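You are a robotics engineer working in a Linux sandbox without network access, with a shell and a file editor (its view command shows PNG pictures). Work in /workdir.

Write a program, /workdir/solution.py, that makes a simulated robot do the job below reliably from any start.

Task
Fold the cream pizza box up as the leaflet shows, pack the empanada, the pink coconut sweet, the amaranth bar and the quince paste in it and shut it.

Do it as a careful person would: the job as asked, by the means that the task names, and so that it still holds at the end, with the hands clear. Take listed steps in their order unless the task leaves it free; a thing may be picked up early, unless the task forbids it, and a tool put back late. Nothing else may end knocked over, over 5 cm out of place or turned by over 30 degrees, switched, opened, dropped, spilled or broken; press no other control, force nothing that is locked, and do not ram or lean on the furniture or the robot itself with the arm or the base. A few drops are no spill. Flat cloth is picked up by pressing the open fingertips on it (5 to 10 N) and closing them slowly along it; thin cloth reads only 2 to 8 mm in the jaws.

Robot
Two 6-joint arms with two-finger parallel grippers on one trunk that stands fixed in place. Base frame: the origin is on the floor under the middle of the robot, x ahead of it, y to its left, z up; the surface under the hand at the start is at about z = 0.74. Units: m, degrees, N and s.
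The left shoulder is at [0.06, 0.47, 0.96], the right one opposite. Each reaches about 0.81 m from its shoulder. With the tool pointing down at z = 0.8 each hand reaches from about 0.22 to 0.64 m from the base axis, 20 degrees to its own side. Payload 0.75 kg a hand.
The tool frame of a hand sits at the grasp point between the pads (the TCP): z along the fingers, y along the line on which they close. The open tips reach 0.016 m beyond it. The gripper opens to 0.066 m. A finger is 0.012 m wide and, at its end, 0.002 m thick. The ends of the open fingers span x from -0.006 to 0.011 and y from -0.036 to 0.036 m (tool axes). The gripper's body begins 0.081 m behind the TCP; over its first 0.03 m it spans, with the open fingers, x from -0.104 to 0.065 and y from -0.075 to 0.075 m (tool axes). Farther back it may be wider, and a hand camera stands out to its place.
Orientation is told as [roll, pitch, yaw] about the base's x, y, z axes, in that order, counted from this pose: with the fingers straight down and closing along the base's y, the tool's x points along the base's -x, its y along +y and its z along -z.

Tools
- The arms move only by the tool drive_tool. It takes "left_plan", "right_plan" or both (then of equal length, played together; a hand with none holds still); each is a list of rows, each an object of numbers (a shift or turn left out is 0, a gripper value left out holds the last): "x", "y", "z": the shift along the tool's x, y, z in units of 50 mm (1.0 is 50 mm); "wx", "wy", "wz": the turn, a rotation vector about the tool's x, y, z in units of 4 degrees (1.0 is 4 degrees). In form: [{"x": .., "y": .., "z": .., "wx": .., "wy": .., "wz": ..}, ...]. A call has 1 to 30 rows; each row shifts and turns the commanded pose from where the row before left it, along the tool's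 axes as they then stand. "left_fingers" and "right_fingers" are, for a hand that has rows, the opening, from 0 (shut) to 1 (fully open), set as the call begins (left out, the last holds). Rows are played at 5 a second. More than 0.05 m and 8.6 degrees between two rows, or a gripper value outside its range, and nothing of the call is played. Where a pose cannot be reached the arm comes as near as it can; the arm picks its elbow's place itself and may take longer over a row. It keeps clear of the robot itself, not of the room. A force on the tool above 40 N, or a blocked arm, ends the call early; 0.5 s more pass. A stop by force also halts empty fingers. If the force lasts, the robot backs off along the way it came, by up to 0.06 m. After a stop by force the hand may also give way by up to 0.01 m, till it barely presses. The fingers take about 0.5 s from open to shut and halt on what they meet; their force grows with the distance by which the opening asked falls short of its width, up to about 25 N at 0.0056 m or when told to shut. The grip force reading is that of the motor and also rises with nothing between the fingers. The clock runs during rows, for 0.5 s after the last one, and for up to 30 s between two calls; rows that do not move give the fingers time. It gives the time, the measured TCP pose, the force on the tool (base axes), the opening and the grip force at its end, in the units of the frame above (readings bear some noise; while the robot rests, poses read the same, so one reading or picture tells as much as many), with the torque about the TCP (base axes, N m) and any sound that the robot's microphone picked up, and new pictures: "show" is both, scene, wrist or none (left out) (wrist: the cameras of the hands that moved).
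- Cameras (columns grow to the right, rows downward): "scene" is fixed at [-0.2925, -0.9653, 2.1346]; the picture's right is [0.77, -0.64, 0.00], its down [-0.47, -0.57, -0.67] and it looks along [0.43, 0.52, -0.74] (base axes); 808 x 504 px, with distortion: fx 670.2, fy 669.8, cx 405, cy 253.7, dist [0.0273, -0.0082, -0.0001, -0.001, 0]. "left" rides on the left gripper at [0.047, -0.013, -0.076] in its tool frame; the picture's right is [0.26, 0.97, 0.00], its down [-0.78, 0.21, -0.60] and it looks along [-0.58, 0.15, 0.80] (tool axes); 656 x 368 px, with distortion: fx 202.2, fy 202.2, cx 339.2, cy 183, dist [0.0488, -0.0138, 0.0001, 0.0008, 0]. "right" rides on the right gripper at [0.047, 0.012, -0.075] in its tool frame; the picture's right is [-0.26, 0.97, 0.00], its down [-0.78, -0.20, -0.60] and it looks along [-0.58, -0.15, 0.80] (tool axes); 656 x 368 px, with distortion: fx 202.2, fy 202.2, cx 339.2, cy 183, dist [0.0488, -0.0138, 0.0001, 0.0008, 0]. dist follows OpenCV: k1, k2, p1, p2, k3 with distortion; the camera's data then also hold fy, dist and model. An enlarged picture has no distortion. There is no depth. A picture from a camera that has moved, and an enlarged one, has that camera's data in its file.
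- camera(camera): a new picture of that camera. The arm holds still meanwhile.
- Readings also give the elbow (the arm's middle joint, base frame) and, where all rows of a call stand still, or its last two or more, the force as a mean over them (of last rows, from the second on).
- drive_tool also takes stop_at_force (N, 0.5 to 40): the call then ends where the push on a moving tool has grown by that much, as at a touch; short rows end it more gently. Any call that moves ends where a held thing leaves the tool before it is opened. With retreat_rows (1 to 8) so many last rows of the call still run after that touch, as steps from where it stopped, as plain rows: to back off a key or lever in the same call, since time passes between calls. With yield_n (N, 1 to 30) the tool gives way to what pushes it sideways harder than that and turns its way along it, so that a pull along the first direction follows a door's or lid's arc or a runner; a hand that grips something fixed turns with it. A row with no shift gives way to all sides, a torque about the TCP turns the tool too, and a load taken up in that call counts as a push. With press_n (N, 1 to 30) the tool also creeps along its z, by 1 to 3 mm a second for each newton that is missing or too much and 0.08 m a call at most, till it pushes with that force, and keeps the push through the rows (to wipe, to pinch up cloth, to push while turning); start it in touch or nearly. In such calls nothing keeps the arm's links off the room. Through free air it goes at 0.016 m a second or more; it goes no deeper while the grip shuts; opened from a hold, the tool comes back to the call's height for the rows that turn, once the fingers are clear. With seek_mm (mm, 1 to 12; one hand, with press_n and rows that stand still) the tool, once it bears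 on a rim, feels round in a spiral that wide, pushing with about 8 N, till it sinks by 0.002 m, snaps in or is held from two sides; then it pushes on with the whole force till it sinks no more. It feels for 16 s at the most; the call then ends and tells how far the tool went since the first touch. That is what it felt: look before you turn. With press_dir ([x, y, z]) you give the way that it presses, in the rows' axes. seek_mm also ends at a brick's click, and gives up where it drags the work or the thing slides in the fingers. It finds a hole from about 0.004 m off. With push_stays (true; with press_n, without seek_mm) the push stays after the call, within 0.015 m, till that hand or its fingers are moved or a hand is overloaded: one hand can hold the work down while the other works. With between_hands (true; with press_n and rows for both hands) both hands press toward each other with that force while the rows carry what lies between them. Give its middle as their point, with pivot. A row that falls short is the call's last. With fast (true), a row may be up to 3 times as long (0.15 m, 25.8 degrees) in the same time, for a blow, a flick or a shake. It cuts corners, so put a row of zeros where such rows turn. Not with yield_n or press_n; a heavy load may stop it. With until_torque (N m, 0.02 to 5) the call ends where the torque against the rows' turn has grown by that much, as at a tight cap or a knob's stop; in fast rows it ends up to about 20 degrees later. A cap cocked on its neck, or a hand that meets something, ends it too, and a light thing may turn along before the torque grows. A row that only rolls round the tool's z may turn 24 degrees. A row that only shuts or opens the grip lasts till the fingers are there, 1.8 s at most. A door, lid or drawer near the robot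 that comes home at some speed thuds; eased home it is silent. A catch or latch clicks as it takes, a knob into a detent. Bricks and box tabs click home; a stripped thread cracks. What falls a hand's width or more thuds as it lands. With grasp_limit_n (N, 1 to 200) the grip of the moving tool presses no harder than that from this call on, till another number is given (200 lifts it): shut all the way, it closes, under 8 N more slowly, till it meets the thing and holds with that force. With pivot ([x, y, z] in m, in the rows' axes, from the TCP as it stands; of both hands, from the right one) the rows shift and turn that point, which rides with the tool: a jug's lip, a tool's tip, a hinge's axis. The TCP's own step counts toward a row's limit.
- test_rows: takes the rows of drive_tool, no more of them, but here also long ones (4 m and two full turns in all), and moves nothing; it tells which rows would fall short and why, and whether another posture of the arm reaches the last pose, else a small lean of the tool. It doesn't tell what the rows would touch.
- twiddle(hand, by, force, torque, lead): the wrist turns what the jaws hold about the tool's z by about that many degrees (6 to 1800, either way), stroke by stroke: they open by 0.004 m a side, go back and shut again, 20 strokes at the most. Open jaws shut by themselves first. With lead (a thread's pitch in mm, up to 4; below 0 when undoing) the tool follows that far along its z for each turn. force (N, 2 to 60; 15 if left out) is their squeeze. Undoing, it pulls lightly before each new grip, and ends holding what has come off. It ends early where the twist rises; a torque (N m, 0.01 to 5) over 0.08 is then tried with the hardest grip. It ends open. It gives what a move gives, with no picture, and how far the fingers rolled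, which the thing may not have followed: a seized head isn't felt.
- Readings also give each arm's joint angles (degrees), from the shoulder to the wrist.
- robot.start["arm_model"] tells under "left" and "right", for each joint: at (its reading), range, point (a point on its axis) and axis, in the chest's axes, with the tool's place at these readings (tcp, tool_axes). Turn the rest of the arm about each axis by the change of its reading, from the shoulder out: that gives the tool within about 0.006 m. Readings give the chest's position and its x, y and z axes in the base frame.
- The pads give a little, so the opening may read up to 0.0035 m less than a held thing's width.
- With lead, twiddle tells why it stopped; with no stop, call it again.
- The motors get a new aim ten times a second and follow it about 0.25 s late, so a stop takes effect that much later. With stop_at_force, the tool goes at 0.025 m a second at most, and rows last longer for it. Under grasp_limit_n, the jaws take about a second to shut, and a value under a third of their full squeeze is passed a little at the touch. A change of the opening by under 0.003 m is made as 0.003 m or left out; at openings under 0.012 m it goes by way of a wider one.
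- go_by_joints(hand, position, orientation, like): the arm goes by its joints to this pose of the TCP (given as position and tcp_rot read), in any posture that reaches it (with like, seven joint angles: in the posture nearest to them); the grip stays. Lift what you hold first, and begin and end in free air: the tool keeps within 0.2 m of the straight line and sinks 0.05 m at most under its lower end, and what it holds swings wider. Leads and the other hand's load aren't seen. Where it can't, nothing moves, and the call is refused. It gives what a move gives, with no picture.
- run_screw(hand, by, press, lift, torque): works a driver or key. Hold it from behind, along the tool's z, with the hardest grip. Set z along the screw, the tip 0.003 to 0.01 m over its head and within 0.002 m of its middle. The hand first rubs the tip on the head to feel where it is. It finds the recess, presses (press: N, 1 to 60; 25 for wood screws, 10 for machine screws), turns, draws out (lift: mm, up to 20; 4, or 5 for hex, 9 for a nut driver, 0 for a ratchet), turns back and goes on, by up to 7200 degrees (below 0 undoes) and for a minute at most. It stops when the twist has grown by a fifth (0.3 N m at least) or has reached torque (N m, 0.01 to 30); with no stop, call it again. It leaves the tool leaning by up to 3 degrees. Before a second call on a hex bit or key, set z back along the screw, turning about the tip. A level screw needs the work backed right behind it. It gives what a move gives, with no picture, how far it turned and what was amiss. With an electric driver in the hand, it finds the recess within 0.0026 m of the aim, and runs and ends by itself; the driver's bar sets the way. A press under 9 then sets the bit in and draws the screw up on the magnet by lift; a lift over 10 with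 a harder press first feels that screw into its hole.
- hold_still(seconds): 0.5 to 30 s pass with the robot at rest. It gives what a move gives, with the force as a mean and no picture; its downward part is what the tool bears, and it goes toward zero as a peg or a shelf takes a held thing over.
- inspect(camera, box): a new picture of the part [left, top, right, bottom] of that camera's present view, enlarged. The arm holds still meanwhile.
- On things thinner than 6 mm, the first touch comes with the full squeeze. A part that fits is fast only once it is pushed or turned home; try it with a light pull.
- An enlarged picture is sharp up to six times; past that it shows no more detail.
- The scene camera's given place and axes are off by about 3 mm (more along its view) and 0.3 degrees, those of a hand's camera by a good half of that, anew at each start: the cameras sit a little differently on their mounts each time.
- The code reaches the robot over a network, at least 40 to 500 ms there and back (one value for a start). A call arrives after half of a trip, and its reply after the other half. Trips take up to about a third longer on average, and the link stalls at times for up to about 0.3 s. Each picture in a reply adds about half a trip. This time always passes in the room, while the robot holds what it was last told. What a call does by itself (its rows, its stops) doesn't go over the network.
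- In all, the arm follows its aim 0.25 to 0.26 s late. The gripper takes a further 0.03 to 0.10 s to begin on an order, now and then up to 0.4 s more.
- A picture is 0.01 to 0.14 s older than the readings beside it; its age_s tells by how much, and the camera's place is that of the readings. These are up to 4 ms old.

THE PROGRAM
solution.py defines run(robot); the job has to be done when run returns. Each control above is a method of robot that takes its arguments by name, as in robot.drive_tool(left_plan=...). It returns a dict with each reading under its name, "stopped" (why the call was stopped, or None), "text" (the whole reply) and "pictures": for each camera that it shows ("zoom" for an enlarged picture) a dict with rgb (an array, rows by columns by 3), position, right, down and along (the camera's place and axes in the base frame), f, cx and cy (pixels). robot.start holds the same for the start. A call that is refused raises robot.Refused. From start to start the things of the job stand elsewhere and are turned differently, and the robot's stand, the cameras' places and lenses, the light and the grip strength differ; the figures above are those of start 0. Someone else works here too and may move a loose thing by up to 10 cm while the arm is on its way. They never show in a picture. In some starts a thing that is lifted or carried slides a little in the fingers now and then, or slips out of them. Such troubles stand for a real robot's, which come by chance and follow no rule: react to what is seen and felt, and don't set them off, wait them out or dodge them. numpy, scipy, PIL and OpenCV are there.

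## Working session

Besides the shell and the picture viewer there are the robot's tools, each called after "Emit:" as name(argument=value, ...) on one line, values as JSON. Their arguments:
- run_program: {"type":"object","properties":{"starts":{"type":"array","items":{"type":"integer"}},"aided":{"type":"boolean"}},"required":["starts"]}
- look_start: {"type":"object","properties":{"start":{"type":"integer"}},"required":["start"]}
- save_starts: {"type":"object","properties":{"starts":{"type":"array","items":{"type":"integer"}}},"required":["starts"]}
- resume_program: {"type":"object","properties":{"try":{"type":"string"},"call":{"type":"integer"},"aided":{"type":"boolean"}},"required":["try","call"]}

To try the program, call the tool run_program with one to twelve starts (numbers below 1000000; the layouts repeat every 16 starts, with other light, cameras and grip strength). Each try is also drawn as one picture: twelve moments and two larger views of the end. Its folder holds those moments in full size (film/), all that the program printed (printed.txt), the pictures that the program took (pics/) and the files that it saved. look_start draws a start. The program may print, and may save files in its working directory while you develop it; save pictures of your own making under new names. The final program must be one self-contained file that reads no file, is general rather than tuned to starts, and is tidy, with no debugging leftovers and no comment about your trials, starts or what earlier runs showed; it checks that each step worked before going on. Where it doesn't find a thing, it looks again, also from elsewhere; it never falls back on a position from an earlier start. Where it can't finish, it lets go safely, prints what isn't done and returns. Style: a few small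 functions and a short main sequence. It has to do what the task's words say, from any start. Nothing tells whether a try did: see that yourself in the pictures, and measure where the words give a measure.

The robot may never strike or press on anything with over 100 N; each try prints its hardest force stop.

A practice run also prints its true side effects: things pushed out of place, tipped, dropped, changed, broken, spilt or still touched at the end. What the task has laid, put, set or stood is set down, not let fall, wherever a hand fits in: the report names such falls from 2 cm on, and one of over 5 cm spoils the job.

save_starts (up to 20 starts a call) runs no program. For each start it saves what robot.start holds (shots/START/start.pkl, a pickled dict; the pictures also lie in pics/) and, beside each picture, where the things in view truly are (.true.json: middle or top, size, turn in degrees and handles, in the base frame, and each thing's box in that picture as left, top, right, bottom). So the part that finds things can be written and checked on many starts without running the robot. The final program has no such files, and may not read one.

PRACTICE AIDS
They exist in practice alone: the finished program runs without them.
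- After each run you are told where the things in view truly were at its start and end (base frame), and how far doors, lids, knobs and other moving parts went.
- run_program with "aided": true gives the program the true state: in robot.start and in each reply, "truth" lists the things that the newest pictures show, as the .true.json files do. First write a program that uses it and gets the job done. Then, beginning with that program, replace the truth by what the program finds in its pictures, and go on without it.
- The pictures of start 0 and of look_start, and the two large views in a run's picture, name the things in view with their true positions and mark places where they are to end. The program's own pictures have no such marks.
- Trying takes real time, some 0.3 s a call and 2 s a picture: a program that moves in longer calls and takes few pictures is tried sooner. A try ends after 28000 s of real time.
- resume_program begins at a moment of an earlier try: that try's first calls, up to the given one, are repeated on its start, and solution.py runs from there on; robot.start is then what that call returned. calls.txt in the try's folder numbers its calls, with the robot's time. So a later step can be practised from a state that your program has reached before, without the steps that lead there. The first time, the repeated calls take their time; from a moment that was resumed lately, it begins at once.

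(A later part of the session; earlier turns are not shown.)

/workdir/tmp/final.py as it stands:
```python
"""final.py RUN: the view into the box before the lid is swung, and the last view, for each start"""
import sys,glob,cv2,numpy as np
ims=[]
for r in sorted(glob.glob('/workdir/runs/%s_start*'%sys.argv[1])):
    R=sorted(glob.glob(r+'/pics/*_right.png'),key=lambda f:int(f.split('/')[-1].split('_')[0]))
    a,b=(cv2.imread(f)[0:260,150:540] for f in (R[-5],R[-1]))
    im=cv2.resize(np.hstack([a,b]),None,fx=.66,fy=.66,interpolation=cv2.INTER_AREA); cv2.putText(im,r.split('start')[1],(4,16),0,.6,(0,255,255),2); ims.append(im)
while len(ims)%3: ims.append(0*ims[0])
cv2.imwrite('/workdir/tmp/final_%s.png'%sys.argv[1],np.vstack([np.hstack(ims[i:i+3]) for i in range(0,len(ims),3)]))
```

Emit:
run_program(starts=[240,242,243,244,245,246,247,248,249,250,251,252])

```text
start 240: the program ran to its end; ended at 2030 s after 1044 calls; force stops 1, the hardest at 40 N; side effects: none; picture: runs/092_start240/film.png
truly, at the start (base frame, m): cream pizza box middle [0.457, 0.025, 0.741], turned -22.0 degrees; empanada middle [0.49, -0.38, 0.759], turned -95.0 degrees; cream pizza box inside top [0.458, 0.026, 0.743], turned -22.0 degrees; pink coconut sweet middle [0.404, -0.38, 0.759], turned 175.0 degrees; amaranth bar middle [0.413, -0.277, 0.758], turned -99.0 degrees; quince paste middle [0.497, -0.278, 0.758], turned -91.0 degrees; cream pizza box left front ear middle [0.317, -0.039, 0.741], turned to -0.0 degrees (shut 90.0, open 0.0); cream pizza box left side middle [0.359, 0.065, 0.741], turned to 0.0 degrees (shut 90.0, open 0.0); cream pizza box front wall middle [0.415, -0.078, 0.741], turned to -0.0 degrees (shut 90.0, open 0.0); cream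 pizza box wall top middle [0.404, -0.104, 0.741], turned to -0.0 degrees (shut 90.0, open 0.0); cream pizza box inner wall middle [0.394, -0.129, 0.741], turned to 0.0 degrees (shut 90.0, open 0.0); cream pizza box left back ear middle [0.402, 0.167, 0.741], turned to 0.0 degrees (shut 90.0, open 0.0); cream pizza box right front ear middle [0.513, -0.12, 0.741], turned to -0.0 degrees (shut 90.0, open 0.0); sweets board middle [0.45, -0.329, 0.744], turned 175.0 degrees; cream pizza box back wall middle [0.5, 0.128, 0.741], turned to -0.0 degrees (shut 90.0, open 0.0); cream pizza box right side middle [0.556, -0.016, 0.741], turned to 0.0 degrees (shut 90.0, open 0.0)
truly, at the end (base frame, m): cream pizza box inside top [0.398, -0.045, 0.743], turned 2.0 degrees; cream pizza box wall top middle [0.401, -0.13, 0.791], turned to 88.7 degrees (shut 90.0, open 0.0); cream pizza box lid flap middle [0.401, -0.122, 0.773], turned to 87.7 degrees (shut 90.0, open 0.0); cream pizza box front wall middle [0.401, -0.133, 0.766], turned to 89.4 degrees (shut 90.0, open 0.0); sweets board middle [0.451, -0.328, 0.744], turned 175.0 degrees; cream pizza box lid middle [0.398, -0.039, 0.792], turned to 91.8 degrees (shut 90.0, open 0.0); cream pizza box left lid wing middle [0.322, -0.046, 0.773], turned to 93.1 degrees (shut 90.0, open 0.0); cream pizza box left side middle [0.316, -0.05, 0.766], turned to 89.3 degrees (shut 90.0, open 0.0); cream pizza box right lid wing middle [0.473, -0.04, 0.773], turned to 96.4 degrees (shut 90.0, open 0.0); cream pizza box right side middle [0.48, -0.044, 0.766], turned to 89.2 degrees (shut 90.0, open 0.0); cream pizza box back wall middle [0.395, 0.041, 0.766], turned to 87.4 degrees (shut 90.0, open 0.0)
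truly, parts that move: cream pizza box left front ear turns from 90 (shut) to 0 (open) degrees: -0 at the start, -27.2 to 137.1 on the way, 89.6 at the end; cream pizza box left side turns from 90 (shut) to 0 (open) degrees: 0 at the start, 0 to 139.9 on the way, 89.3 at the end; cream pizza box front wall turns from 90 (shut) to 0 (open) degrees: -0 at the start, -0.1 to 90.6 on the way, 89.4 at the end; cream pizza box wall top turns from 90 (shut) to 0 (open) degrees: -0 at the start, -0.8 to 90.5 on the way, 88.7 at the end; cream pizza box inner wall turns from 90 (shut) to 0 (open) degrees: 0 at the start, -0.1 to 148.2 on the way, 90.5 at the end; cream pizza box left back ear turns from 90 (shut) to 0 (open) degrees: 0 at the start, -11.3 to 153 on the way, 89.4 at the end; cream pizza box right front ear turns from 90 (shut) to 0 (open) degrees: -0 at the start, -22.2 to 138.4 on the way, 89.6 at the end; cream pizza box back wall turns from 90 (shut) to 0 (open) degrees: -0 at the start, -0.1 to 90.5 on the way, 87.4 at the end
fold_front_ears: the right hand was stopped
fold_front_ears: the box is not where it was
The box is folded, packed and shut.

start 242: the program ran to its end; ended at 1428 s after 831 calls; force stops 0; side effects: none; picture: runs/092_start242/film.png
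truly, at the start (base frame, m): cream pizza box middle [0.419, 0.199, 0.741], turned -2.0 degrees; empanada middle [0.506, -0.229, 0.759], turned 39.0 degrees; cream pizza box inside top [0.419, 0.2, 0.743], turned -2.0 degrees; pink coconut sweet middle [0.566, -0.292, 0.759], turned -51.0 degrees; amaranth bar middle [0.486, -0.357, 0.758], turned 35.0 degrees; quince paste middle [0.428, -0.296, 0.758], turned 43.0 degrees; cream pizza box left front ear middle [0.309, 0.09, 0.741], turned to -0.0 degrees (shut 90.0, open 0.0); cream pizza box inner wall middle [0.413, 0.032, 0.741], turned to 0.0 degrees (shut 90.0, open 0.0); cream pizza box wall top middle [0.414, 0.06, 0.741], turned to -0.0 degrees (shut 90.0, open 0.0); cream pizza box front wall middle [0.415, 0.088, 0.741], turned to -0.0 degrees (shut 90.0, open 0.0); cream pizza box left side middle [0.313, 0.203, 0.741], turned to 0.0 degrees (shut 90.0, open 0.0); cream pizza box right front ear middle [0.521, 0.083, 0.741], turned to -0.0 degrees (shut 90.0, open 0.0); sweets board middle [0.497, -0.294, 0.744], turned -51.0 degrees; cream pizza box right side middle [0.525, 0.195, 0.741], turned to 0.0 degrees (shut 90.0, open 0.0); cream pizza box left back ear middle [0.317, 0.313, 0.741], turned to 0.0 degrees (shut 90.0, open 0.0); cream pizza box back wall middle [0.423, 0.31, 0.741], turned to -0.0 degrees (shut 90.0, open 0.0)
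truly, at the end (base frame, m): cream pizza box inside top [0.406, -0.038, 0.743], turned 1.0 degrees; cream pizza box wall top middle [0.407, -0.124, 0.791], turned to 87.3 degrees (shut 90.0, open 0.0); cream pizza box front wall middle [0.407, -0.127, 0.766], turned to 89.4 degrees (shut 90.0, open 0.0); cream pizza box lid flap middle [0.407, -0.115, 0.77], turned to 87.1 degrees (shut 90.0, open 0.0); sweets board middle [0.497, -0.294, 0.744], turned -51.0 degrees; cream pizza box lid middle [0.406, -0.033, 0.79], turned to 92.6 degrees (shut 90.0, open 0.0); cream pizza box left lid wing middle [0.329, -0.037, 0.771], turned to 91.8 degrees (shut 90.0, open 0.0); cream pizza box left side middle [0.324, -0.041, 0.766], turned to 89.5 degrees (shut 90.0, open 0.0); cream pizza box right lid wing middle [0.481, -0.035, 0.771], turned to 94.7 degrees (shut 90.0, open 0.0); cream pizza box right side middle [0.488, -0.039, 0.766], turned to 89.2 degrees (shut 90.0, open 0.0); cream pizza box back wall middle [0.404, 0.048, 0.766], turned to 87.4 degrees (shut 90.0, open 0.0)
truly, parts that move: cream pizza box left front ear turns from 90 (shut) to 0 (open) degrees: -0 at the start, -24.8 to 135.5 on the way, 89.6 at the end; cream pizza box inner wall turns from 90 (shut) to 0 (open) degrees: 0 at the start, 0 to 148.8 on the way, 91.8 at the end; cream pizza box wall top turns from 90 (shut) to 0 (open) degrees: -0 at the start, -1 to 89.1 on the way, 87.3 at the end; cream pizza box front wall turns from 90 (shut) to 0 (open) degrees: -0 at the start, -0.1 to 90.6 on the way, 89.4 at the end; cream pizza box left side turns from 90 (shut) to 0 (open) degrees: 0 at the start, 0 to 140.5 on the way, 89.5 at the end; cream pizza box right front ear turns from 90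 (shut) to 0 (open) degrees: -0 at the start, -27.7 to 136.2 on the way, 89.6 at the end; cream pizza box right side turns from 90 (shut) to 0 (open) degrees: 0 at the start, 0 to 143.8 on the way, 89.2 at the end; cream pizza box left back ear turns from 90 (shut) to 0 (open) degrees: 0 at the start, -12.4 to 152.6 on the way, 89.4 at the end
The box is folded, packed and shut.

start 243: the program ran to its end; ended at 1622 s after 977 calls; force stops 0; side effects: none; picture: runs/092_start243/film.png
truly, at the start (base frame, m): cream pizza box middle [0.431, 0.072, 0.741], turned 29.0 degrees; empanada middle [0.427, -0.345, 0.759], turned -157.0 degrees; cream pizza box inside top [0.43, 0.074, 0.743], turned 29.0 degrees; pink coconut sweet middle [0.387, -0.268, 0.759], turned 113.0 degrees; amaranth bar middle [0.482, -0.228, 0.758], turned -161.0 degrees; quince paste middle [0.521, -0.303, 0.758], turned -153.0 degrees; sweets board middle [0.454, -0.285, 0.744], turned 113.0 degrees; cream pizza box left side middle [0.338, 0.021, 0.741], turned to 0.0 degrees (shut 90.0, open 0.0); cream pizza box left back ear middle [0.285, 0.118, 0.741], turned to 0.0 degrees (shut 90.0, open 0.0); cream pizza box left front ear middle [0.393, -0.078, 0.741], turned to -0.0 degrees (shut 90.0, open 0.0); cream pizza box inner wall middle [0.512, -0.074, 0.741], turned to 0.0 degrees (shut 90.0, open 0.0); cream pizza box back wall middle [0.377, 0.17, 0.741], turned to -0.0 degrees (shut 90.0, open 0.0); cream pizza box front wall middle [0.485, -0.025, 0.741], turned to -0.0 degrees (shut 90.0, open 0.0); cream pizza box wall top middle [0.498, -0.05, 0.741], turned to -0.0 degrees (shut 90.0, open 0.0); cream pizza box left lid wing middle [0.24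, 0.219, 0.741], turned to 0.0 degrees (shut 90.0, open 0.0); cream pizza box lid middle [0.326, 0.262, 0.741], turned to 0.0 degrees (shut 90.0, open 0.0)
truly, at the end (base frame, m): cream pizza box inside top [0.39, -0.046, 0.743], turned 2.0 degrees; cream pizza box wall top middle [0.393, -0.131, 0.791], turned to 86.0 degrees (shut 90.0, open 0.0); cream pizza box front wall middle [0.393, -0.134, 0.766], turned to 89.4 degrees (shut 90.0, open 0.0); cream pizza box inner wall middle [0.393, -0.127, 0.767], turned to 93.1 degrees (shut 90.0, open 0.0); cream pizza box lid flap middle [0.393, -0.123, 0.769], turned to 86.8 degrees (shut 90.0, open 0.0); sweets board middle [0.454, -0.285, 0.744], turned 113.0 degrees; cream pizza box left lid wing middle [0.314, -0.046, 0.771], turned to 92.4 degrees (shut 90.0, open 0.0); cream pizza box left side middle [0.309, -0.05, 0.766], turned to 89.3 degrees (shut 90.0, open 0.0); cream pizza box lid middle [0.39, -0.041, 0.79], turned to 92.9 degrees (shut 90.0, open 0.0); cream pizza box right lid wing middle [0.466, -0.041, 0.771], turned to 95.3 degrees (shut 90.0, open 0.0); cream pizza box right side middle [0.472, -0.045, 0.766], turned to 89.3 degrees (shut 90.0, open 0.0); cream pizza box back wall middle [0.388, 0.04, 0.766], turned to 87.6 degrees (shut 90.0, open 0.0); pizza box leaflet middle [0.711, 0.233, 0.873], turned -87.0 degrees
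truly, parts that move: cream pizza box left side turns from 90 (shut) to 0 (open) degrees: 0 at the start, 0 to 140.1 on the way, 89.3 at the end; cream pizza box left back ear turns from 90 (shut) to 0 (open) degrees: 0 at the start, -11.7 to 151.9 on the way, 89.5 at the end; cream pizza box left front ear turns from 90 (shut) to 0 (open) degrees: -0 at the start, -25.6 to 137.4 on the way, 89.6 at the end; cream pizza box inner wall turns from 90 (shut) to 0 (open) degrees: 0 at the start, 0 to 150.9 on the way, 93.1 at the end; cream pizza box back wall turns from 90 (shut) to 0 (open) degrees: -0 at the start, -0.1 to 90.5 on the way, 87.6 at the end; cream pizza box front wall turns from 90 (shut) to 0 (open) degrees: -0 at the start, -0.1 to 90.6 on the way, 89.4 at the end; cream pizza box wall top turns from 90 (shut) to 0 (open) degrees: -0 at the start, -0 to 87.9 on the way, 86 at the end; cream pizza box left lid wing turns from 90 (shut) to 0 (open) degrees: 0 at the start, 0 to 156.3 on the way, 92.4 at the end
The box is folded, packed and shut.

start 244: the program ran to its end; ended at 1606 s after 839 calls; force stops 0; side effects: none; picture: runs/092_start244/film.png
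truly, at the start (base frame, m): cream pizza box middle [0.463, 0.035, 0.741], turned 4.0 degrees; empanada middle [0.485, -0.31, 0.759], turned -37.0 degrees; cream pizza box inside top [0.463, 0.037, 0.743], turned 4.0 degrees; pink coconut sweet middle [0.439, -0.384, 0.759], turned -127.0 degrees; amaranth bar middle [0.357, -0.323, 0.758], turned -41.0 degrees; quince paste middle [0.401, -0.251, 0.758], turned -33.0 degrees; sweets board middle [0.42, -0.317, 0.744], turned -127.0 degrees; cream pizza box left side middle [0.357, 0.027, 0.741], turned to 0.0 degrees (shut 90.0, open 0.0); cream pizza box left front ear middle [0.365, -0.085, 0.741], turned to -0.0 degrees (shut 90.0, open 0.0); cream pizza box inner wall middle [0.475, -0.131, 0.741], turned to 0.0 degrees (shut 90.0, open 0.0); cream pizza box left back ear middle [0.349, 0.138, 0.741], turned to 0.0 degrees (shut 90.0, open 0.0); cream pizza box wall top middle [0.473, -0.104, 0.741], turned to -0.0 degrees (shut 90.0, open 0.0); cream pizza box front wall middle [0.471, -0.076, 0.741], turned to -0.0 degrees (shut 90.0, open 0.0); cream pizza box back wall middle [0.455, 0.146, 0.741], turned to -0.0 degrees (shut 90.0, open 0.0); cream pizza box left lid wing middle [0.351, 0.248, 0.741], turned to 0.0 degrees (shut 90.0, open 0.0); cream pizza box right front ear middle [0.577, -0.07, 0.741], turned to -0.0 degrees (shut 90.0, open 0.0)
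truly, at the end (base frame, m): cream pizza box inside top [0.394, -0.048, 0.743], turned 0.0 degrees; cream pizza box wall top middle [0.394, -0.133, 0.791], turned to 85.2 degrees (shut 90.0, open 0.0); cream pizza box front wall middle [0.394, -0.136, 0.766], turned to 89.4 degrees (shut 90.0, open 0.0); cream pizza box lid flap middle [0.394, -0.125, 0.77], turned to 87.1 degrees (shut 90.0, open 0.0); cream pizza box inner wall middle [0.394, -0.129, 0.767], turned to 94.0 degrees (shut 90.0, open 0.0); sweets board middle [0.421, -0.317, 0.744], turned -127.0 degrees; cream pizza box lid middle [0.394, -0.042, 0.79], turned to 92.6 degrees (shut 90.0, open 0.0); cream pizza box left lid wing middle [0.317, -0.046, 0.771], turned to 92.3 degrees (shut 90.0, open 0.0); cream pizza box left side middle [0.312, -0.05, 0.766], turned to 89.2 degrees (shut 90.0, open 0.0); cream pizza box right lid wing middle [0.47, -0.045, 0.771], turned to 91.6 degrees (shut 90.0, open 0.0); cream pizza box right side middle [0.476, -0.049, 0.766], turned to 89.2 degrees (shut 90.0, open 0.0); cream pizza box back wall middle [0.393, 0.038, 0.766], turned to 87.4 degrees (shut 90.0, open 0.0)
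truly, parts that move: cream pizza box left side turns from 90 (shut) to 0 (open) degrees: 0 at the start, 0 to 140.1 on the way, 89.2 at the end; cream pizza box left front ear turns from 90 (shut) to 0 (open) degrees: -0 at the start, -26.5 to 135.5 on the way, 89.6 at the end; cream pizza box inner wall turns from 90 (shut) to 0 (open) degrees: 0 at the start, 0 to 147.1 on the way, 94 at the end; cream pizza box left back ear turns from 90 (shut) to 0 (open) degrees: 0 at the start, -11.6 to 152.5 on the way, 89.5 at the end; cream pizza box wall top turns from 90 (shut) to 0 (open) degrees: -0 at the start, -0 to 86.9 on the way, 85.2 at the end; cream pizza box front wall turns from 90 (shut) to 0 (open) degrees: -0 at the start, -0.1 to 90.8 on the way, 89.4 at the end; cream pizza box back wall turns from 90 (shut) to 0 (open) degrees: -0 at the start, -0.1 to 90.5 on the way, 87.4 at the end; cream pizza box left lid wing turns from 90 (shut) to 0 (open) degrees: 0 at the start, 0 to 156.1 on the way, 92.3 at the end
The box is folded, packed and shut.

start 245: the program ran to its end; ended at 1430 s after 833 calls; force stops 0; side effects: none; picture: runs/092_start245/film.png
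truly, at the start (base frame, m): cream pizza box middle [0.449, 0.079, 0.741], turned 15.0 degrees; empanada middle [0.457, -0.247, 0.759], turned 40.0 degrees; cream pizza box inside top [0.449, 0.081, 0.743], turned 15.0 degrees; pink coconut sweet middle [0.517, -0.309, 0.759], turned -50.0 degrees; amaranth bar middle [0.438, -0.375, 0.758], turned 36.0 degrees; quince paste middle [0.379, -0.314, 0.758], turned 44.0 degrees; cream pizza box left side middle [0.347, 0.051, 0.741], turned to 0.0 degrees (shut 90.0, open 0.0); cream pizza box left front ear middle [0.377, -0.057, 0.741], turned to -0.0 degrees (shut 90.0, open 0.0); cream pizza box left back ear middle [0.318, 0.158, 0.741], turned to 0.0 degrees (shut 90.0, open 0.0); cream pizza box front wall middle [0.479, -0.028, 0.741], turned to -0.0 degrees (shut 90.0, open 0.0); sweets board middle [0.448, -0.312, 0.744], turned -50.0 degrees; cream pizza box back wall middle [0.42, 0.186, 0.741], turned to -0.0 degrees (shut 90.0, open 0.0); cream pizza box wall top middle [0.486, -0.055, 0.741], turned to -0.0 degrees (shut 90.0, open 0.0); cream pizza box inner wall middle [0.493, -0.082, 0.741], turned to 0.0 degrees (shut 90.0, open 0.0); cream pizza box right side middle [0.552, 0.107, 0.741], turned to 0.0 degrees (shut 90.0, open 0.0); cream pizza box left lid wing middle [0.298, 0.266, 0.741], turned to 0.0 degrees (shut 90.0, open 0.0)
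truly, at the end (base frame, m): cream pizza box middle [0.401, -0.052, 0.741], turned 2.0 degrees; cream pizza box inside top [0.401, -0.05, 0.743], turned 2.0 degrees; cream pizza box wall top middle [0.403, -0.135, 0.791], turned to 88.1 degrees (shut 90.0, open 0.0); cream pizza box lid flap middle [0.403, -0.127, 0.774], turned to 87.9 degrees (shut 90.0, open 0.0); cream pizza box front wall middle [0.403, -0.138, 0.766], turned to 89.4 degrees (shut 90.0, open 0.0); cream pizza box inner wall middle [0.403, -0.131, 0.767], turned to 91.0 degrees (shut 90.0, open 0.0); sweets board middle [0.449, -0.312, 0.744], turned -51.0 degrees; cream pizza box lid middle [0.4, -0.044, 0.792], turned to 91.5 degrees (shut 90.0, open 0.0); cream pizza box left lid wing middle [0.325, -0.05, 0.773], turned to 92.8 degrees (shut 90.0, open 0.0); cream pizza box left side middle [0.319, -0.054, 0.766], turned to 89.4 degrees (shut 90.0, open 0.0); cream pizza box right lid wing middle [0.475, -0.046, 0.773], turned to 97.9 degrees (shut 90.0, open 0.0); cream pizza box right side middle [0.482, -0.049, 0.766], turned to 89.2 degrees (shut 90.0, open 0.0); cream pizza box back wall middle [0.398, 0.036, 0.766], turned to 87.4 degrees (shut 90.0, open 0.0)
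truly, parts that move: cream pizza box left side turns from 90 (shut) to 0 (open) degrees: 0 at the start, 0 to 140 on the way, 89.4 at the end; cream pizza box left front ear turns from 90 (shut) to 0 (open) degrees: -0 at the start, -27.8 to 135.9 on the way, 89.6 at the end; cream pizza box left back ear turns from 90 (shut) to 0 (open) degrees: 0 at the start, -11.3 to 150.4 on the way, 89.4 at the end; cream pizza box front wall turns from 90 (shut) to 0 (open) degrees: -0 at the start, -0.1 to 90.6 on the way, 89.4 at the end; cream pizza box back wall turns from 90 (shut) to 0 (open) degrees: -0 at the start, -0.1 to 90.5 on the way, 87.4 at the end; cream pizza box wall top turns from 90 (shut) to 0 (open) degrees: -0 at the start, -0 to 89.9 on the way, 88.1 at the end; cream pizza box inner wall turns from 90 (shut) to 0 (open) degrees: 0 at the start, 0 to 144.2 on the way, 91 at the end; cream pizza box right side turns from 90 (shut) to 0 (open) degrees: 0 at the start, 0 to 142.4 on the way, 89.2 at the end
The box is folded, packed and shut.

start 246: the program ran to its end; ended at 1542 s after 875 calls; force stops 0; side effects: none; picture: runs/092_start246/film.png
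truly, at the start (base frame, m): cream pizza box middle [0.402, 0.051, 0.741], turned 5.0 degrees; empanada middle [0.54, -0.337, 0.759], turned -75.0 degrees; cream pizza box inside top [0.402, 0.053, 0.743], turned 5.0 degrees; pink coconut sweet middle [0.458, -0.366, 0.759], turned -165.0 degrees; amaranth bar middle [0.431, -0.267, 0.758], turned -79.0 degrees; quince paste middle [0.51, -0.238, 0.758], turned -71.0 degrees; cream pizza box left side middle [0.296, 0.042, 0.741], turned to 0.0 degrees (shut 90.0, open 0.0); cream pizza box left front ear middle [0.306, -0.07, 0.741], turned to -0.0 degrees (shut 90.0, open 0.0); cream pizza box front wall middle [0.412, -0.06, 0.741], turned to -0.0 degrees (shut 90.0, open 0.0); cream pizza box left back ear middle [0.287, 0.152, 0.741], turned to 0.0 degrees (shut 90.0, open 0.0); cream pizza box back wall middle [0.392, 0.162, 0.741], turned to -0.0 degrees (shut 90.0, open 0.0); cream pizza box wall top middle [0.414, -0.088, 0.741], turned to -0.0 degrees (shut 90.0, open 0.0); cream pizza box right side middle [0.508, 0.06, 0.741], turned to 0.0 degrees (shut 90.0, open 0.0); cream pizza box inner wall middle [0.417, -0.115, 0.741], turned to 0.0 degrees (shut 90.0, open 0.0); cream pizza box right front ear middle [0.517, -0.052, 0.741], turned to -0.0 degrees (shut 90.0, open 0.0); cream pizza box right back ear middle [0.498, 0.171, 0.741], turned to 0.0 degrees (shut 90.0, open 0.0)
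truly, at the end (base frame, m): cream pizza box inside top [0.382, -0.051, 0.743], turned 0.0 degrees; cream pizza box wall top middle [0.383, -0.136, 0.79], turned to 91.3 degrees (shut 90.0, open 0.0); cream pizza box front wall middle [0.383, -0.14, 0.766], turned to 89.4 degrees (shut 90.0, open 0.0); cream pizza box inner wall middle [0.383, -0.133, 0.766], turned to 87.8 degrees (shut 90.0, open 0.0); cream pizza box lid flap middle [0.383, -0.128, 0.766], turned to 85.8 degrees (shut 90.0, open 0.0); cream pizza box lid middle [0.382, -0.046, 0.788], turned to 93.9 degrees (shut 90.0, open 0.0); cream pizza box left side middle [0.301, -0.053, 0.766], turned to 89.6 degrees (shut 90.0, open 0.0); cream pizza box left lid wing middle [0.306, -0.049, 0.769], turned to 92.1 degrees (shut 90.0, open 0.0); sweets board middle [0.485, -0.302, 0.744], turned -165.0 degrees; cream pizza box right lid wing middle [0.458, -0.048, 0.769], turned to 93.4 degrees (shut 90.0, open 0.0); cream pizza box right side middle [0.464, -0.053, 0.766], turned to 89.8 degrees (shut 90.0, open 0.0); cream pizza box back wall middle [0.382, 0.035, 0.766], turned to 87.5 degrees (shut 90.0, open 0.0)
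truly, parts that move: cream pizza box left side turns from 90 (shut) to 0 (open) degrees: 0 at the start, 0 to 141.1 on the way, 89.6 at the end; cream pizza box left front ear turns from 90 (shut) to 0 (open) degrees: -0 at the start, -13.7 to 136.2 on the way, 89.6 at the end; cream pizza box front wall turns from 90 (shut) to 0 (open) degrees: -0 at the start, -0.1 to 90.8 on the way, 89.4 at the end; cream pizza box left back ear turns from 90 (shut) to 0 (open) degrees: 0 at the start, -13.7 to 151.6 on the way, 89.4 at the end; cream pizza box back wall turns from 90 (shut) to 0 (open) degrees: -0 at the start, -0.1 to 90.5 on the way, 87.5 at the end; cream pizza box wall top turns from 90 (shut) to 0 (open) degrees: -0 at the start, -0 to 93.2 on the way, 91.3 at the end; cream pizza box right side turns from 90 (shut) to 0 (open) degrees: 0 at the start, 0 to 136.7 on the way, 89.8 at the end; cream pizza box inner wall turns from 90 (shut) to 0 (open) degrees: 0 at the start, 0 to 148.3 on the way, 87.8 at the end
The box is folded, packed and shut.

start 247: the program ran to its end; ended at 1419 s after 817 calls; force stops 0; side effects: none; picture: runs/092_start247/film.png
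truly, at the start (base frame, m): cream pizza box middle [0.465, 0.104, 0.741], turned 1.0 degrees; empanada middle [0.337, -0.304, 0.759], turned -177.0 degrees; cream pizza box inside top [0.465, 0.106, 0.743], turned 1.0 degrees; pink coconut sweet middle [0.326, -0.218, 0.759], turned 93.0 degrees; amaranth bar middle [0.429, -0.213, 0.758], turned 179.0 degrees; quince paste middle [0.44, -0.296, 0.758], turned -173.0 degrees; sweets board middle [0.383, -0.257, 0.744], turned 93.0 degrees; cream pizza box left front ear middle [0.362, -0.011, 0.741], turned to -0.0 degrees (shut 90.0, open 0.0); cream pizza box left side middle [0.359, 0.102, 0.741], turned to 0.0 degrees (shut 90.0, open 0.0); cream pizza box front wall middle [0.468, -0.007, 0.741], turned to -0.0 degrees (shut 90.0, open 0.0); cream pizza box wall top middle [0.469, -0.035, 0.741], turned to -0.0 degrees (shut 90.0, open 0.0); cream pizza box inner wall middle [0.469, -0.062, 0.741], turned to 0.0 degrees (shut 90.0, open 0.0); cream pizza box left back ear middle [0.356, 0.212, 0.741], turned to 0.0 degrees (shut 90.0, open 0.0); cream pizza box back wall middle [0.462, 0.216, 0.741], turned to -0.0 degrees (shut 90.0, open 0.0); cream pizza box right front ear middle [0.574, -0.005, 0.741], turned to -0.0 degrees (shut 90.0, open 0.0); cream pizza box right side middle [0.571, 0.107, 0.741], turned to 0.0 degrees (shut 90.0, open 0.0)
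truly, at the end (base frame, m): cream pizza box inside top [0.395, -0.054, 0.743], turned 1.0 degrees; cream pizza box wall top middle [0.397, -0.139, 0.791], turned to 87.3 degrees (shut 90.0, open 0.0); sweets board middle [0.384, -0.256, 0.744], turned 93.0 degrees; cream pizza box front wall middle [0.397, -0.142, 0.766], turned to 89.4 degrees (shut 90.0, open 0.0); cream pizza box inner wall middle [0.397, -0.135, 0.767], turned to 91.9 degrees (shut 90.0, open 0.0); cream pizza box lid flap middle [0.397, -0.131, 0.767], turned to 86.0 degrees (shut 90.0, open 0.0); cream pizza box lid middle [0.395, -0.048, 0.789], turned to 93.7 degrees (shut 90.0, open 0.0); cream pizza box left side middle [0.313, -0.057, 0.766], turned to 89.4 degrees (shut 90.0, open 0.0); cream pizza box left lid wing middle [0.319, -0.053, 0.77], turned to 92.6 degrees (shut 90.0, open 0.0); cream pizza box right lid wing middle [0.47, -0.049, 0.77], turned to 95.0 degrees (shut 90.0, open 0.0); cream pizza box right side middle [0.477, -0.054, 0.766], turned to 89.4 degrees (shut 90.0, open 0.0); cream pizza box back wall middle [0.393, 0.032, 0.766], turned to 87.5 degrees (shut 90.0, open 0.0)
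truly, parts that move: cream pizza box left front ear turns from 90 (shut) to 0 (open) degrees: -0 at the start, -17.3 to 137 on the way, 89.6 at the end; cream pizza box left side turns from 90 (shut) to 0 (open) degrees: 0 at the start, 0 to 139.5 on the way, 89.4 at the end; cream pizza box front wall turns from 90 (shut) to 0 (open) degrees: -0 at the start, -0.1 to 90.6 on the way, 89.4 at the end; cream pizza box wall top turns from 90 (shut) to 0 (open) degrees: -0 at the start, -0 to 89.1 on the way, 87.3 at the end; cream pizza box inner wall turns from 90 (shut) to 0 (open) degrees: 0 at the start, 0 to 149.7 on the way, 91.9 at the end; cream pizza box left back ear turns from 90 (shut) to 0 (open) degrees: 0 at the start, -10.4 to 151.9 on the way, 89.4 at the end; cream pizza box back wall turns from 90 (shut) to 0 (open) degrees: -0 at the start, -0.1 to 90.5 on the way, 87.5 at the end; cream pizza box right front ear turns from 90 (shut) to 0 (open) degrees: -0 at the start, -28.9 to 140 on the way, 89.6 at the end
The box is folded, packed and shut.

start 248: the program ran to its end; ended at 1588 s after 825 calls; force stops 0; side effects: none; picture: runs/092_start248/film.png
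truly, at the start (base frame, m): cream pizza box middle [0.471, 0.051, 0.741], turned 9.0 degrees; empanada middle [0.388, -0.271, 0.759], turned 93.0 degrees; cream pizza box inside top [0.471, 0.053, 0.743], turned 9.0 degrees; pink coconut sweet middle [0.474, -0.259, 0.759], turned 3.0 degrees; amaranth bar middle [0.48, -0.362, 0.758], turned 89.0 degrees; quince paste middle [0.396, -0.374, 0.758], turned 97.0 degrees; sweets board middle [0.435, -0.316, 0.744], turned 3.0 degrees; cream pizza box left front ear middle [0.384, -0.077, 0.741], turned to -0.0 degrees (shut 90.0, open 0.0); cream pizza box left side middle [0.366, 0.034, 0.741], turned to -0.0 degrees (shut 90.0, open 0.0); cream pizza box inner wall middle [0.497, -0.114, 0.741], turned to 0.0 degrees (shut 90.0, open 0.0); cream pizza box left back ear middle [0.349, 0.144, 0.741], turned to 0.0 degrees (shut 90.0, open 0.0); cream pizza box wall top middle [0.493, -0.086, 0.741], turned to -0.0 degrees (shut 90.0, open 0.0); cream pizza box front wall middle [0.488, -0.059, 0.741], turned to -0.0 degrees (shut 90.0, open 0.0); cream pizza box back wall middle [0.453, 0.161, 0.741], turned to -0.0 degrees (shut 90.0, open 0.0); cream pizza box left lid wing middle [0.341, 0.254, 0.741], turned to 0.0 degrees (shut 90.0, open 0.0); cream pizza box right front ear middle [0.593, -0.043, 0.741], turned to -0.0 degrees (shut 90.0, open 0.0)
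truly, at the end (base frame, m): cream pizza box inside top [0.406, -0.037, 0.743], turned 2.0 degrees; cream pizza box wall top middle [0.41, -0.123, 0.791], turned to 88.3 degrees (shut 90.0, open 0.0); cream pizza box front wall middle [0.41, -0.126, 0.766], turned to 89.4 degrees (shut 90.0, open 0.0); cream pizza box lid flap middle [0.409, -0.114, 0.769], turned to 86.5 degrees (shut 90.0, open 0.0); sweets board middle [0.436, -0.316, 0.744], turned 3.0 degrees; cream pizza box left lid wing middle [0.33, -0.038, 0.77], turned to 92.5 degrees (shut 90.0, open 0.0); cream pizza box left side middle [0.324, -0.043, 0.766], turned to 89.3 degrees (shut 90.0, open 0.0); cream pizza box lid middle [0.406, -0.032, 0.789], turned to 93.2 degrees (shut 90.0, open 0.0); cream pizza box right lid wing middle [0.482, -0.032, 0.77], turned to 91.6 degrees (shut 90.0, open 0.0); cream pizza box right side middle [0.488, -0.036, 0.766], turned to 89.4 degrees (shut 90.0, open 0.0); cream pizza box back wall middle [0.402, 0.048, 0.766], turned to 87.5 degrees (shut 90.0, open 0.0)
truly, parts that move: cream pizza box left front ear turns from 90 (shut) to 0 (open) degrees: -0 at the start, -20.4 to 135.5 on the way, 89.6 at the end; cream pizza box left side turns from 90 (shut) to 0 (open) degrees: -0 at the start, -0 to 138.9 on the way, 89.3 at the end; cream pizza box inner wall turns from 90 (shut) to 0 (open) degrees: 0 at the start, 0 to 149.6 on the way, 90.8 at the end; cream pizza box left back ear turns from 90 (shut) to 0 (open) degrees: 0 at the start, -9.1 to 151 on the way, 89.4 at the end; cream pizza box wall top turns from 90 (shut) to 0 (open) degrees: -0 at the start, -0 to 90.1 on the way, 88.3 at the end; cream pizza box front wall turns from 90 (shut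) to 0 (open) degrees: -0 at the start, -0.1 to 91.2 on the way, 89.4 at the end; cream pizza box back wall turns from 90 (shut) to 0 (open) degrees: -0 at the start, -0.1 to 90.5 on the way, 87.5 at the end; cream pizza box left lid wing turns from 90 (shut) to 0 (open) degrees: 0 at the start, 0 to 156.4 on the way, 92.5 at the end
The box is folded, packed and shut.

start 249: the program ran to its end; ended at 1960 s after 881 calls; force stops 1, the hardest at 40 N; side effects: none; picture: runs/092_start249/film.png
truly, at the start (base frame, m): cream pizza box middle [0.399, 0.026, 0.741], turned -8.0 degrees; empanada middle [0.413, -0.248, 0.759], turned 102.0 degrees; cream pizza box inside top [0.399, 0.028, 0.743], turned -8.0 degrees; pink coconut sweet middle [0.496, -0.224, 0.759], turned 12.0 degrees; amaranth bar middle [0.517, -0.325, 0.758], turned 98.0 degrees; quince paste middle [0.436, -0.348, 0.758], turned 106.0 degrees; sweets board middle [0.466, -0.286, 0.744], turned 12.0 degrees; cream pizza box left side middle [0.294, 0.042, 0.741], turned to 0.0 degrees (shut 90.0, open 0.0); cream pizza box left front ear middle [0.278, -0.07, 0.741], turned to -0.0 degrees (shut 90.0, open 0.0); cream pizza box left back ear middle [0.31, 0.151, 0.741], turned to 0.0 degrees (shut 90.0, open 0.0); cream pizza box front wall middle [0.383, -0.084, 0.741], turned to -0.0 degrees (shut 90.0, open 0.0); cream pizza box back wall middle [0.415, 0.136, 0.741], turned to -0.0 degrees (shut 90.0, open 0.0); cream pizza box wall top middle [0.379, -0.112, 0.741], turned to -0.0 degrees (shut 90.0, open 0.0); cream pizza box inner wall middle [0.375, -0.139, 0.741], turned to 0.0 degrees (shut 90.0, open 0.0); cream pizza box right side middle [0.504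, 0.011, 0.741], turned to 0.0 degrees (shut 90.0, open 0.0); cream pizza box left lid wing middle [0.336, 0.258, 0.741], turned to 0.0 degrees (shut 90.0, open 0.0)
truly, at the end (base frame, m): cream pizza box middle [0.391, 0.019, 0.742], turned 3.0 degrees; empanada middle [0.413, -0.248, 0.759], turned 102.0 degrees; cream pizza box inside top [0.391, 0.021, 0.743], turned 3.0 degrees; pink coconut sweet middle [0.496, -0.224, 0.759], turned 12.0 degrees; amaranth bar middle [0.517, -0.325, 0.758], turned 98.0 degrees; quince paste middle [0.436, -0.348, 0.758], turned 106.0 degrees; cream pizza box lid flap middle [0.372, 0.337, 0.742], turned to 0.0 degrees (shut 90.0, open 0.0); cream pizza box left lid wing middle [0.282, 0.234, 0.742], turned to 0.0 degrees (shut 90.0, open 0.0); cream pizza box lid middle [0.378, 0.236, 0.741], turned to 0.0 degrees (shut 90.0, open 0.0); cream pizza box inner wall middle [0.4, -0.139, 0.76], turned to 48.5 degrees (shut 90.0, open 0.0); cream pizza box left front ear middle [0.301, -0.099, 0.761], turned to -4.4 degrees (shut 90.0, open 0.0); cream pizza box left back ear middle [0.311, 0.111, 0.775], turned to 62.0 degrees (shut 90.0, open 0.0); sweets board middle [0.466, -0.286, 0.744], turned 12.0 degrees; cream pizza box wall top middle [0.399, -0.12, 0.742], turned to 0.1 degrees (shut 90.0, open 0.0); cream pizza box right lid wing middle [0.474, 0.245, 0.742], turned to 0.0 degrees (shut 90.0, open 0.0); cream pizza box back wall middle [0.384, 0.13, 0.741], turned to -0.0 degrees (shut 90.0, open 0.0)
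truly, parts that move: cream pizza box left side turns from 90 (shut) to 0 (open) degrees: 0 at the start, 0 to 139.8 on the way, 57 at the end; cream pizza box left front ear turns from 90 (shut) to 0 (open) degrees: -0 at the start, -18 to -0 on the way, -4.4 at the end; cream pizza box left back ear turns from 90 (shut) to 0 (open) degrees: 0 at the start, -11 to 133.8 on the way, 62 at the end; cream pizza box front wall turns from 90 (shut) to 0 (open) degrees: -0 at the start, -0.1 to 3.9 on the way, -0 at the end; cream pizza box back wall turns from 90 (shut) to 0 (open) degrees: -0 at the start, -0 to 2.2 on the way, -0 at the end; cream pizza box wall top turns from 90 (shut) to 0 (open) degrees: -0 at the start, -1 to 14.6 on the way, 0.1 at the end; cream pizza box inner wall turns from 90 (shut) to 0 (open) degrees: 0 at the start, -0.1 to 90 on the way, 48.5 at the end; cream pizza box right side turns from 90 (shut) to 0 (open) degrees: 0 at the start, 0 to 138.4 on the way, 80.1 at the end
fold_front_ears: the box is not where it was
fold_front_ears: the inner wall does not stay folded
fold_front_ears: the inner wall does not stay folded
fold_front: the right hand was stopped
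fold_front: the tabs of the inner wall are not in their slots
fold_front: the tabs of the inner wall are not in their slots
fold_front: the box does not keep its place
Not done: the front wall; squaring the back ears; the wings and the flap; the back wall; packing; shutting the lid

start 250: the program ran to its end; ended at 1534 s after 839 calls; force stops 0; side effects: none; picture: runs/092_start250/film.png
truly, at the start (base frame, m): cream pizza box middle [0.517, 0.189, 0.741], turned -29.0 degrees; empanada middle [0.442, -0.297, 0.759], turned 152.0 degrees; cream pizza box inside top [0.518, 0.19, 0.743], turned -29.0 degrees; pink coconut sweet middle [0.477, -0.217, 0.759], turned 62.0 degrees; amaranth bar middle [0.568, -0.266, 0.758], turned 148.0 degrees; quince paste middle [0.534, -0.343, 0.758], turned 156.0 degrees; sweets board middle [0.505, -0.28, 0.744], turned 62.0 degrees; cream pizza box left front ear middle [0.37, 0.141, 0.741], turned to -0.0 degrees (shut 90.0, open 0.0); cream pizza box inner wall middle [0.437, 0.043, 0.741], turned to 0.0 degrees (shut 90.0, open 0.0); cream pizza box wall top middle [0.45, 0.067, 0.741], turned to -0.0 degrees (shut 90.0, open 0.0); cream pizza box front wall middle [0.464, 0.091, 0.741], turned to -0.0 degrees (shut 90.0, open 0.0); cream pizza box left side middle [0.424, 0.24, 0.741], turned to 0.0 degrees (shut 90.0, open 0.0); cream pizza box right front ear middle [0.556, 0.039, 0.741], turned to -0.0 degrees (shut 90.0, open 0.0)
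truly, at the end (base frame, m): cream pizza box inside top [0.396, -0.049, 0.743], turned 1.0 degrees; cream pizza box wall top middle [0.396, -0.135, 0.791], turned to 87.3 degrees (shut 90.0, open 0.0); cream pizza box front wall middle [0.397, -0.138, 0.766], turned to 89.4 degrees (shut 90.0, open 0.0); cream pizza box inner wall middle [0.396, -0.131, 0.767], turned to 91.9 degrees (shut 90.0, open 0.0); cream pizza box lid flap middle [0.396, -0.126, 0.768], turned to 86.4 degrees (shut 90.0, open 0.0); cream pizza box lid middle [0.395, -0.044, 0.789], turned to 93.3 degrees (shut 90.0, open 0.0); cream pizza box left lid wing middle [0.319, -0.048, 0.77], turned to 92.9 degrees (shut 90.0, open 0.0); cream pizza box left side middle [0.314, -0.052, 0.766], turned to 89.4 degrees (shut 90.0, open 0.0); sweets board middle [0.506, -0.28, 0.744], turned 62.0 degrees; cream pizza box right lid wing middle [0.47, -0.046, 0.77], turned to 96.4 degrees (shut 90.0, open 0.0); cream pizza box right side middle [0.477, -0.05, 0.766], turned to 89.3 degrees (shut 90.0, open 0.0); cream pizza box back wall middle [0.395, 0.037, 0.766], turned to 87.5 degrees (shut 90.0, open 0.0)
truly, parts that move: cream pizza box left front ear turns from 90 (shut) to 0 (open) degrees: -0 at the start, -26.9 to 135.8 on the way, 89.6 at the end; cream pizza box inner wall turns from 90 (shut) to 0 (open) degrees: 0 at the start, 0 to 149.6 on the way, 91.9 at the end; cream pizza box wall top turns from 90 (shut) to 0 (open) degrees: -0 at the start, -0 to 89.1 on the way, 87.3 at the end; cream pizza box front wall turns from 90 (shut) to 0 (open) degrees: -0 at the start, -0.1 to 90.6 on the way, 89.4 at the end; cream pizza box left side turns from 90 (shut) to 0 (open) degrees: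 0 at the start, 0 to 139.6 on the way, 89.4 at the end; cream pizza box right front ear turns from 90 (shut) to 0 (open) degrees: -0 at the start, -25.5 to 136.7 on the way, 89.6 at the end; cream pizza box right side turns from 90 (shut) to 0 (open) degrees: 0 at the start, 0 to 141.1 on the way, 89.3 at the end; cream pizza box back wall turns from 90 (shut) to 0 (open) degrees: -0 at the start, -0.1 to 90.5 on the way, 87.5 at the end
The box is folded, packed and shut.

start 251: the program ran to its end; ended at 1714 s after 976 calls; force stops 0; side effects: none; picture: runs/092_start251/film.png
truly, at the start (base frame, m): cream pizza box middle [0.382, 0.055, 0.741], turned 52.0 degrees; empanada middle [0.377, -0.336, 0.759], turned 178.0 degrees; cream pizza box inside top [0.381, 0.056, 0.743], turned 52.0 degrees; pink coconut sweet middle [0.374, -0.249, 0.759], turned 88.0 degrees; amaranth bar middle [0.477, -0.253, 0.758], turned 174.0 degrees; quince paste middle [0.48, -0.337, 0.758], turned -178.0 degrees; cream pizza box left side middle [0.316, -0.028, 0.741], turned to 0.0 degrees (shut 90.0, open 0.0); cream pizza box left back ear middle [0.23, 0.041, 0.741], turned to 0.0 degrees (shut 90.0, open 0.0); cream pizza box left front ear middle [0.405, -0.098, 0.741], turned to -0.0 degrees (shut 90.0, open 0.0); cream pizza box back wall middle [0.295, 0.124, 0.741], turned to -0.0 degrees (shut 90.0, open 0.0); cream pizza box front wall middle [0.469, -0.014, 0.741], turned to -0.0 degrees (shut 90.0, open 0.0); cream pizza box left lid wing middle [0.15, 0.117, 0.741], turned to 0.0 degrees (shut 90.0, open 0.0); cream pizza box wall top middle [0.491, -0.031, 0.741], turned to -0.0 degrees (shut 90.0, open 0.0); cream pizza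 box inner wall middle [0.513, -0.048, 0.741], turned to -0.0 degrees (shut 90.0, open 0.0); cream pizza box lid middle [0.212, 0.19, 0.741], turned to -0.0 degrees (shut 90.0, open 0.0); cream pizza box right side middle [0.448, 0.138, 0.741], turned to -0.0 degrees (shut 90.0, open 0.0)
truly, at the end (base frame, m): cream pizza box inside top [0.388, -0.057, 0.743], turned 2.0 degrees; cream pizza box wall top middle [0.391, -0.142, 0.791], turned to 88.5 degrees (shut 90.0, open 0.0); cream pizza box front wall middle [0.391, -0.145, 0.766], turned to 89.4 degrees (shut 90.0, open 0.0); cream pizza box lid flap middle [0.39, -0.134, 0.766], turned to 85.7 degrees (shut 90.0, open 0.0); sweets board middle [0.429, -0.293, 0.744], turned 88.0 degrees; cream pizza box left side middle [0.307, -0.061, 0.766], turned to 89.4 degrees (shut 90.0, open 0.0); cream pizza box left lid wing middle [0.312, -0.056, 0.769], turned to 92.0 degrees (shut 90.0, open 0.0); cream pizza box lid middle [0.388, -0.051, 0.788], turned to 94.0 degrees (shut 90.0, open 0.0); cream pizza box right lid wing middle [0.464, -0.052, 0.769], turned to 94.1 degrees (shut 90.0, open 0.0); cream pizza box right side middle [0.47, -0.056, 0.766], turned to 89.5 degrees (shut 90.0, open 0.0); cream pizza box back wall middle [0.386, 0.029, 0.766], turned to 87.5 degrees (shut 90.0, open 0.0)
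truly, parts that move: cream pizza box left side turns from 90 (shut) to 0 (open) degrees: 0 at the start, 0 to 139 on the way, 89.4 at the end; cream pizza box left back ear turns from 90 (shut) to 0 (open) degrees: 0 at the start, -9.2 to 152.8 on the way, 89.4 at the end; cream pizza box left front ear turns from 90 (shut) to 0 (open) degrees: -0 at the start, -25.6 to 137.8 on the way, 89.6 at the end; cream pizza box back wall turns from 90 (shut) to 0 (open) degrees: -0 at the start, -0.1 to 90.5 on the way, 87.5 at the end; cream pizza box front wall turns from 90 (shut) to 0 (open) degrees: -0 at the start, -0.1 to 90.7 on the way, 89.4 at the end; cream pizza box left lid wing turns from 90 (shut) to 0 (open) degrees: 0 at the start, 0 to 156.3 on the way, 92 at the end; cream pizza box wall top turns from 90 (shut) to 0 (open) degrees: -0 at the start, -0.8 to 90.4 on the way, 88.5 at the end; cream pizza box inner wall turns from 90 (shut) to 0 (open) degrees: -0 at the start, -0 to 151.6 on the way, 90.7 at the end
The box is folded, packed and shut.

start 252: the program ran to its end; ended at 1608 s after 840 calls; force stops 0; side effects: none; picture: runs/092_start252/film.png
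truly, at the start (base frame, m): cream pizza box middle [0.461, 0.041, 0.741], turned -8.0 degrees; empanada middle [0.463, -0.394, 0.759], turned -104.0 degrees; cream pizza box inside top [0.461, 0.043, 0.743], turned -8.0 degrees; pink coconut sweet middle [0.377, -0.381, 0.759], turned 166.0 degrees; amaranth bar middle [0.401, -0.281, 0.758], turned -108.0 degrees; quince paste middle [0.484, -0.294, 0.758], turned -100.0 degrees; sweets board middle [0.431, -0.337, 0.744], turned 166.0 degrees; cream pizza box left front ear middle [0.341, -0.056, 0.741], turned to -0.0 degrees (shut 90.0, open 0.0); cream pizza box left side middle [0.355, 0.055, 0.741], turned to 0.0 degrees (shut 90.0, open 0.0); cream pizza box front wall middle [0.446, -0.069, 0.741], turned to -0.0 degrees (shut 90.0, open 0.0); cream pizza box wall top middle [0.442, -0.097, 0.741], turned to -0.0 degrees (shut 90.0, open 0.0); cream pizza box inner wall middle [0.438, -0.124, 0.741], turned to 0.0 degrees (shut 90.0, open 0.0); cream pizza box left back ear middle [0.37, 0.165, 0.741], turned to 0.0 degrees (shut 90.0, open 0.0); cream pizza box back wall middle [0.475, 0.151, 0.741], turned to -0.0 degrees (shut 90.0, open 0.0); cream pizza box right front ear middle [0.551, -0.084, 0.741], turned to -0.0 degrees (shut 90.0, open 0.0); cream pizza box right side middle [0.566, 0.027, 0.741], turned to 0.0 degrees (shut 90.0, open 0.0)
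truly, at the end (base frame, m): cream pizza box inside top [0.381, -0.058, 0.743], turned -1.0 degrees; cream pizza box wall top middle [0.38, -0.144, 0.791], turned to 85.4 degrees (shut 90.0, open 0.0); cream pizza box front wall middle [0.38, -0.147, 0.766], turned to 89.4 degrees (shut 90.0, open 0.0); cream pizza box lid flap middle [0.38, -0.135, 0.77], turned to 86.9 degrees (shut 90.0, open 0.0); sweets board middle [0.431, -0.337, 0.744], turned 166.0 degrees; cream pizza box lid middle [0.381, -0.053, 0.79], turned to 92.8 degrees (shut 90.0, open 0.0); cream pizza box left lid wing middle [0.305, -0.055, 0.771], turned to 92.7 degrees (shut 90.0, open 0.0); cream pizza box left side middle [0.299, -0.059, 0.766], turned to 89.3 degrees (shut 90.0, open 0.0); cream pizza box right lid wing middle [0.456, -0.057, 0.771], turned to 95.2 degrees (shut 90.0, open 0.0); cream pizza box right side middle [0.463, -0.061, 0.766], turned to 89.2 degrees (shut 90.0, open 0.0); cream pizza box back wall middle [0.382, 0.028, 0.766], turned to 87.5 degrees (shut 90.0, open 0.0)
truly, parts that move: cream pizza box left front ear turns from 90 (shut) to 0 (open) degrees: -0 at the start, -23.9 to 137.3 on the way, 89.6 at the end; cream pizza box left side turns from 90 (shut) to 0 (open) degrees: 0 at the start, 0 to 139.1 on the way, 89.3 at the end; cream pizza box front wall turns from 90 (shut) to 0 (open) degrees: -0 at the start, -0.1 to 91.1 on the way, 89.4 at the end; cream pizza box wall top turns from 90 (shut) to 0 (open) degrees: -0 at the start, -0 to 87.1 on the way, 85.4 at the end; cream pizza box inner wall turns from 90 (shut) to 0 (open) degrees: 0 at the start, 0 to 145.9 on the way, 93.8 at the end; cream pizza box left back ear turns from 90 (shut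) to 0 (open) degrees: 0 at the start, -9.4 to 151.2 on the way, 89.4 at the end; cream pizza box back wall turns from 90 (shut) to 0 (open) degrees: -0 at the start, -0.1 to 90.5 on the way, 87.5 at the end; cream pizza box right front ear turns from 90 (shut) to 0 (open) degrees: -0 at the start, -23.7 to 136 on the way, 89.6 at the end
The box is folded, packed and shut.
```

```bash
cd /workdir && for D in $(ls -d runs/092_start* | sort -V); do echo "$D: $(tr '\n' '|' < $D/printed.txt)"; done; python3 tmp/final.py 092
```

```text
runs/092_start240: fold_front_ears: the right hand was stopped|fold_front_ears: the box is not where it was|The box is folded, packed and shut.|
runs/092_start242: The box is folded, packed and shut.|
runs/092_start243: The box is folded, packed and shut.|
runs/092_start244: The box is folded, packed and shut.|
runs/092_start245: The box is folded, packed and shut.|
runs/092_start246: The box is folded, packed and shut.|
runs/092_start247: The box is folded, packed and shut.|
runs/092_start248: The box is folded, packed and shut.|
runs/092_start249: fold_front_ears: the box is not where it was|fold_front_ears: the inner wall does not stay folded|fold_front_ears: the inner wall does not stay folded|fold_front: the right hand was stopped|fold_front: the tabs of the inner wall are not in their slots|fold_front: the tabs of the inner wall are not in their slots|fold_front: the box does not keep its place|Not done: the front wall; squaring the back ears; the wings and the flap; the back wall; packing; shutting the lid|
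runs/092_start250: The box is folded, packed and shut.|
runs/092_start251: The box is folded, packed and shut.|
runs/092_start252: The box is folded, packed and shut.|
```

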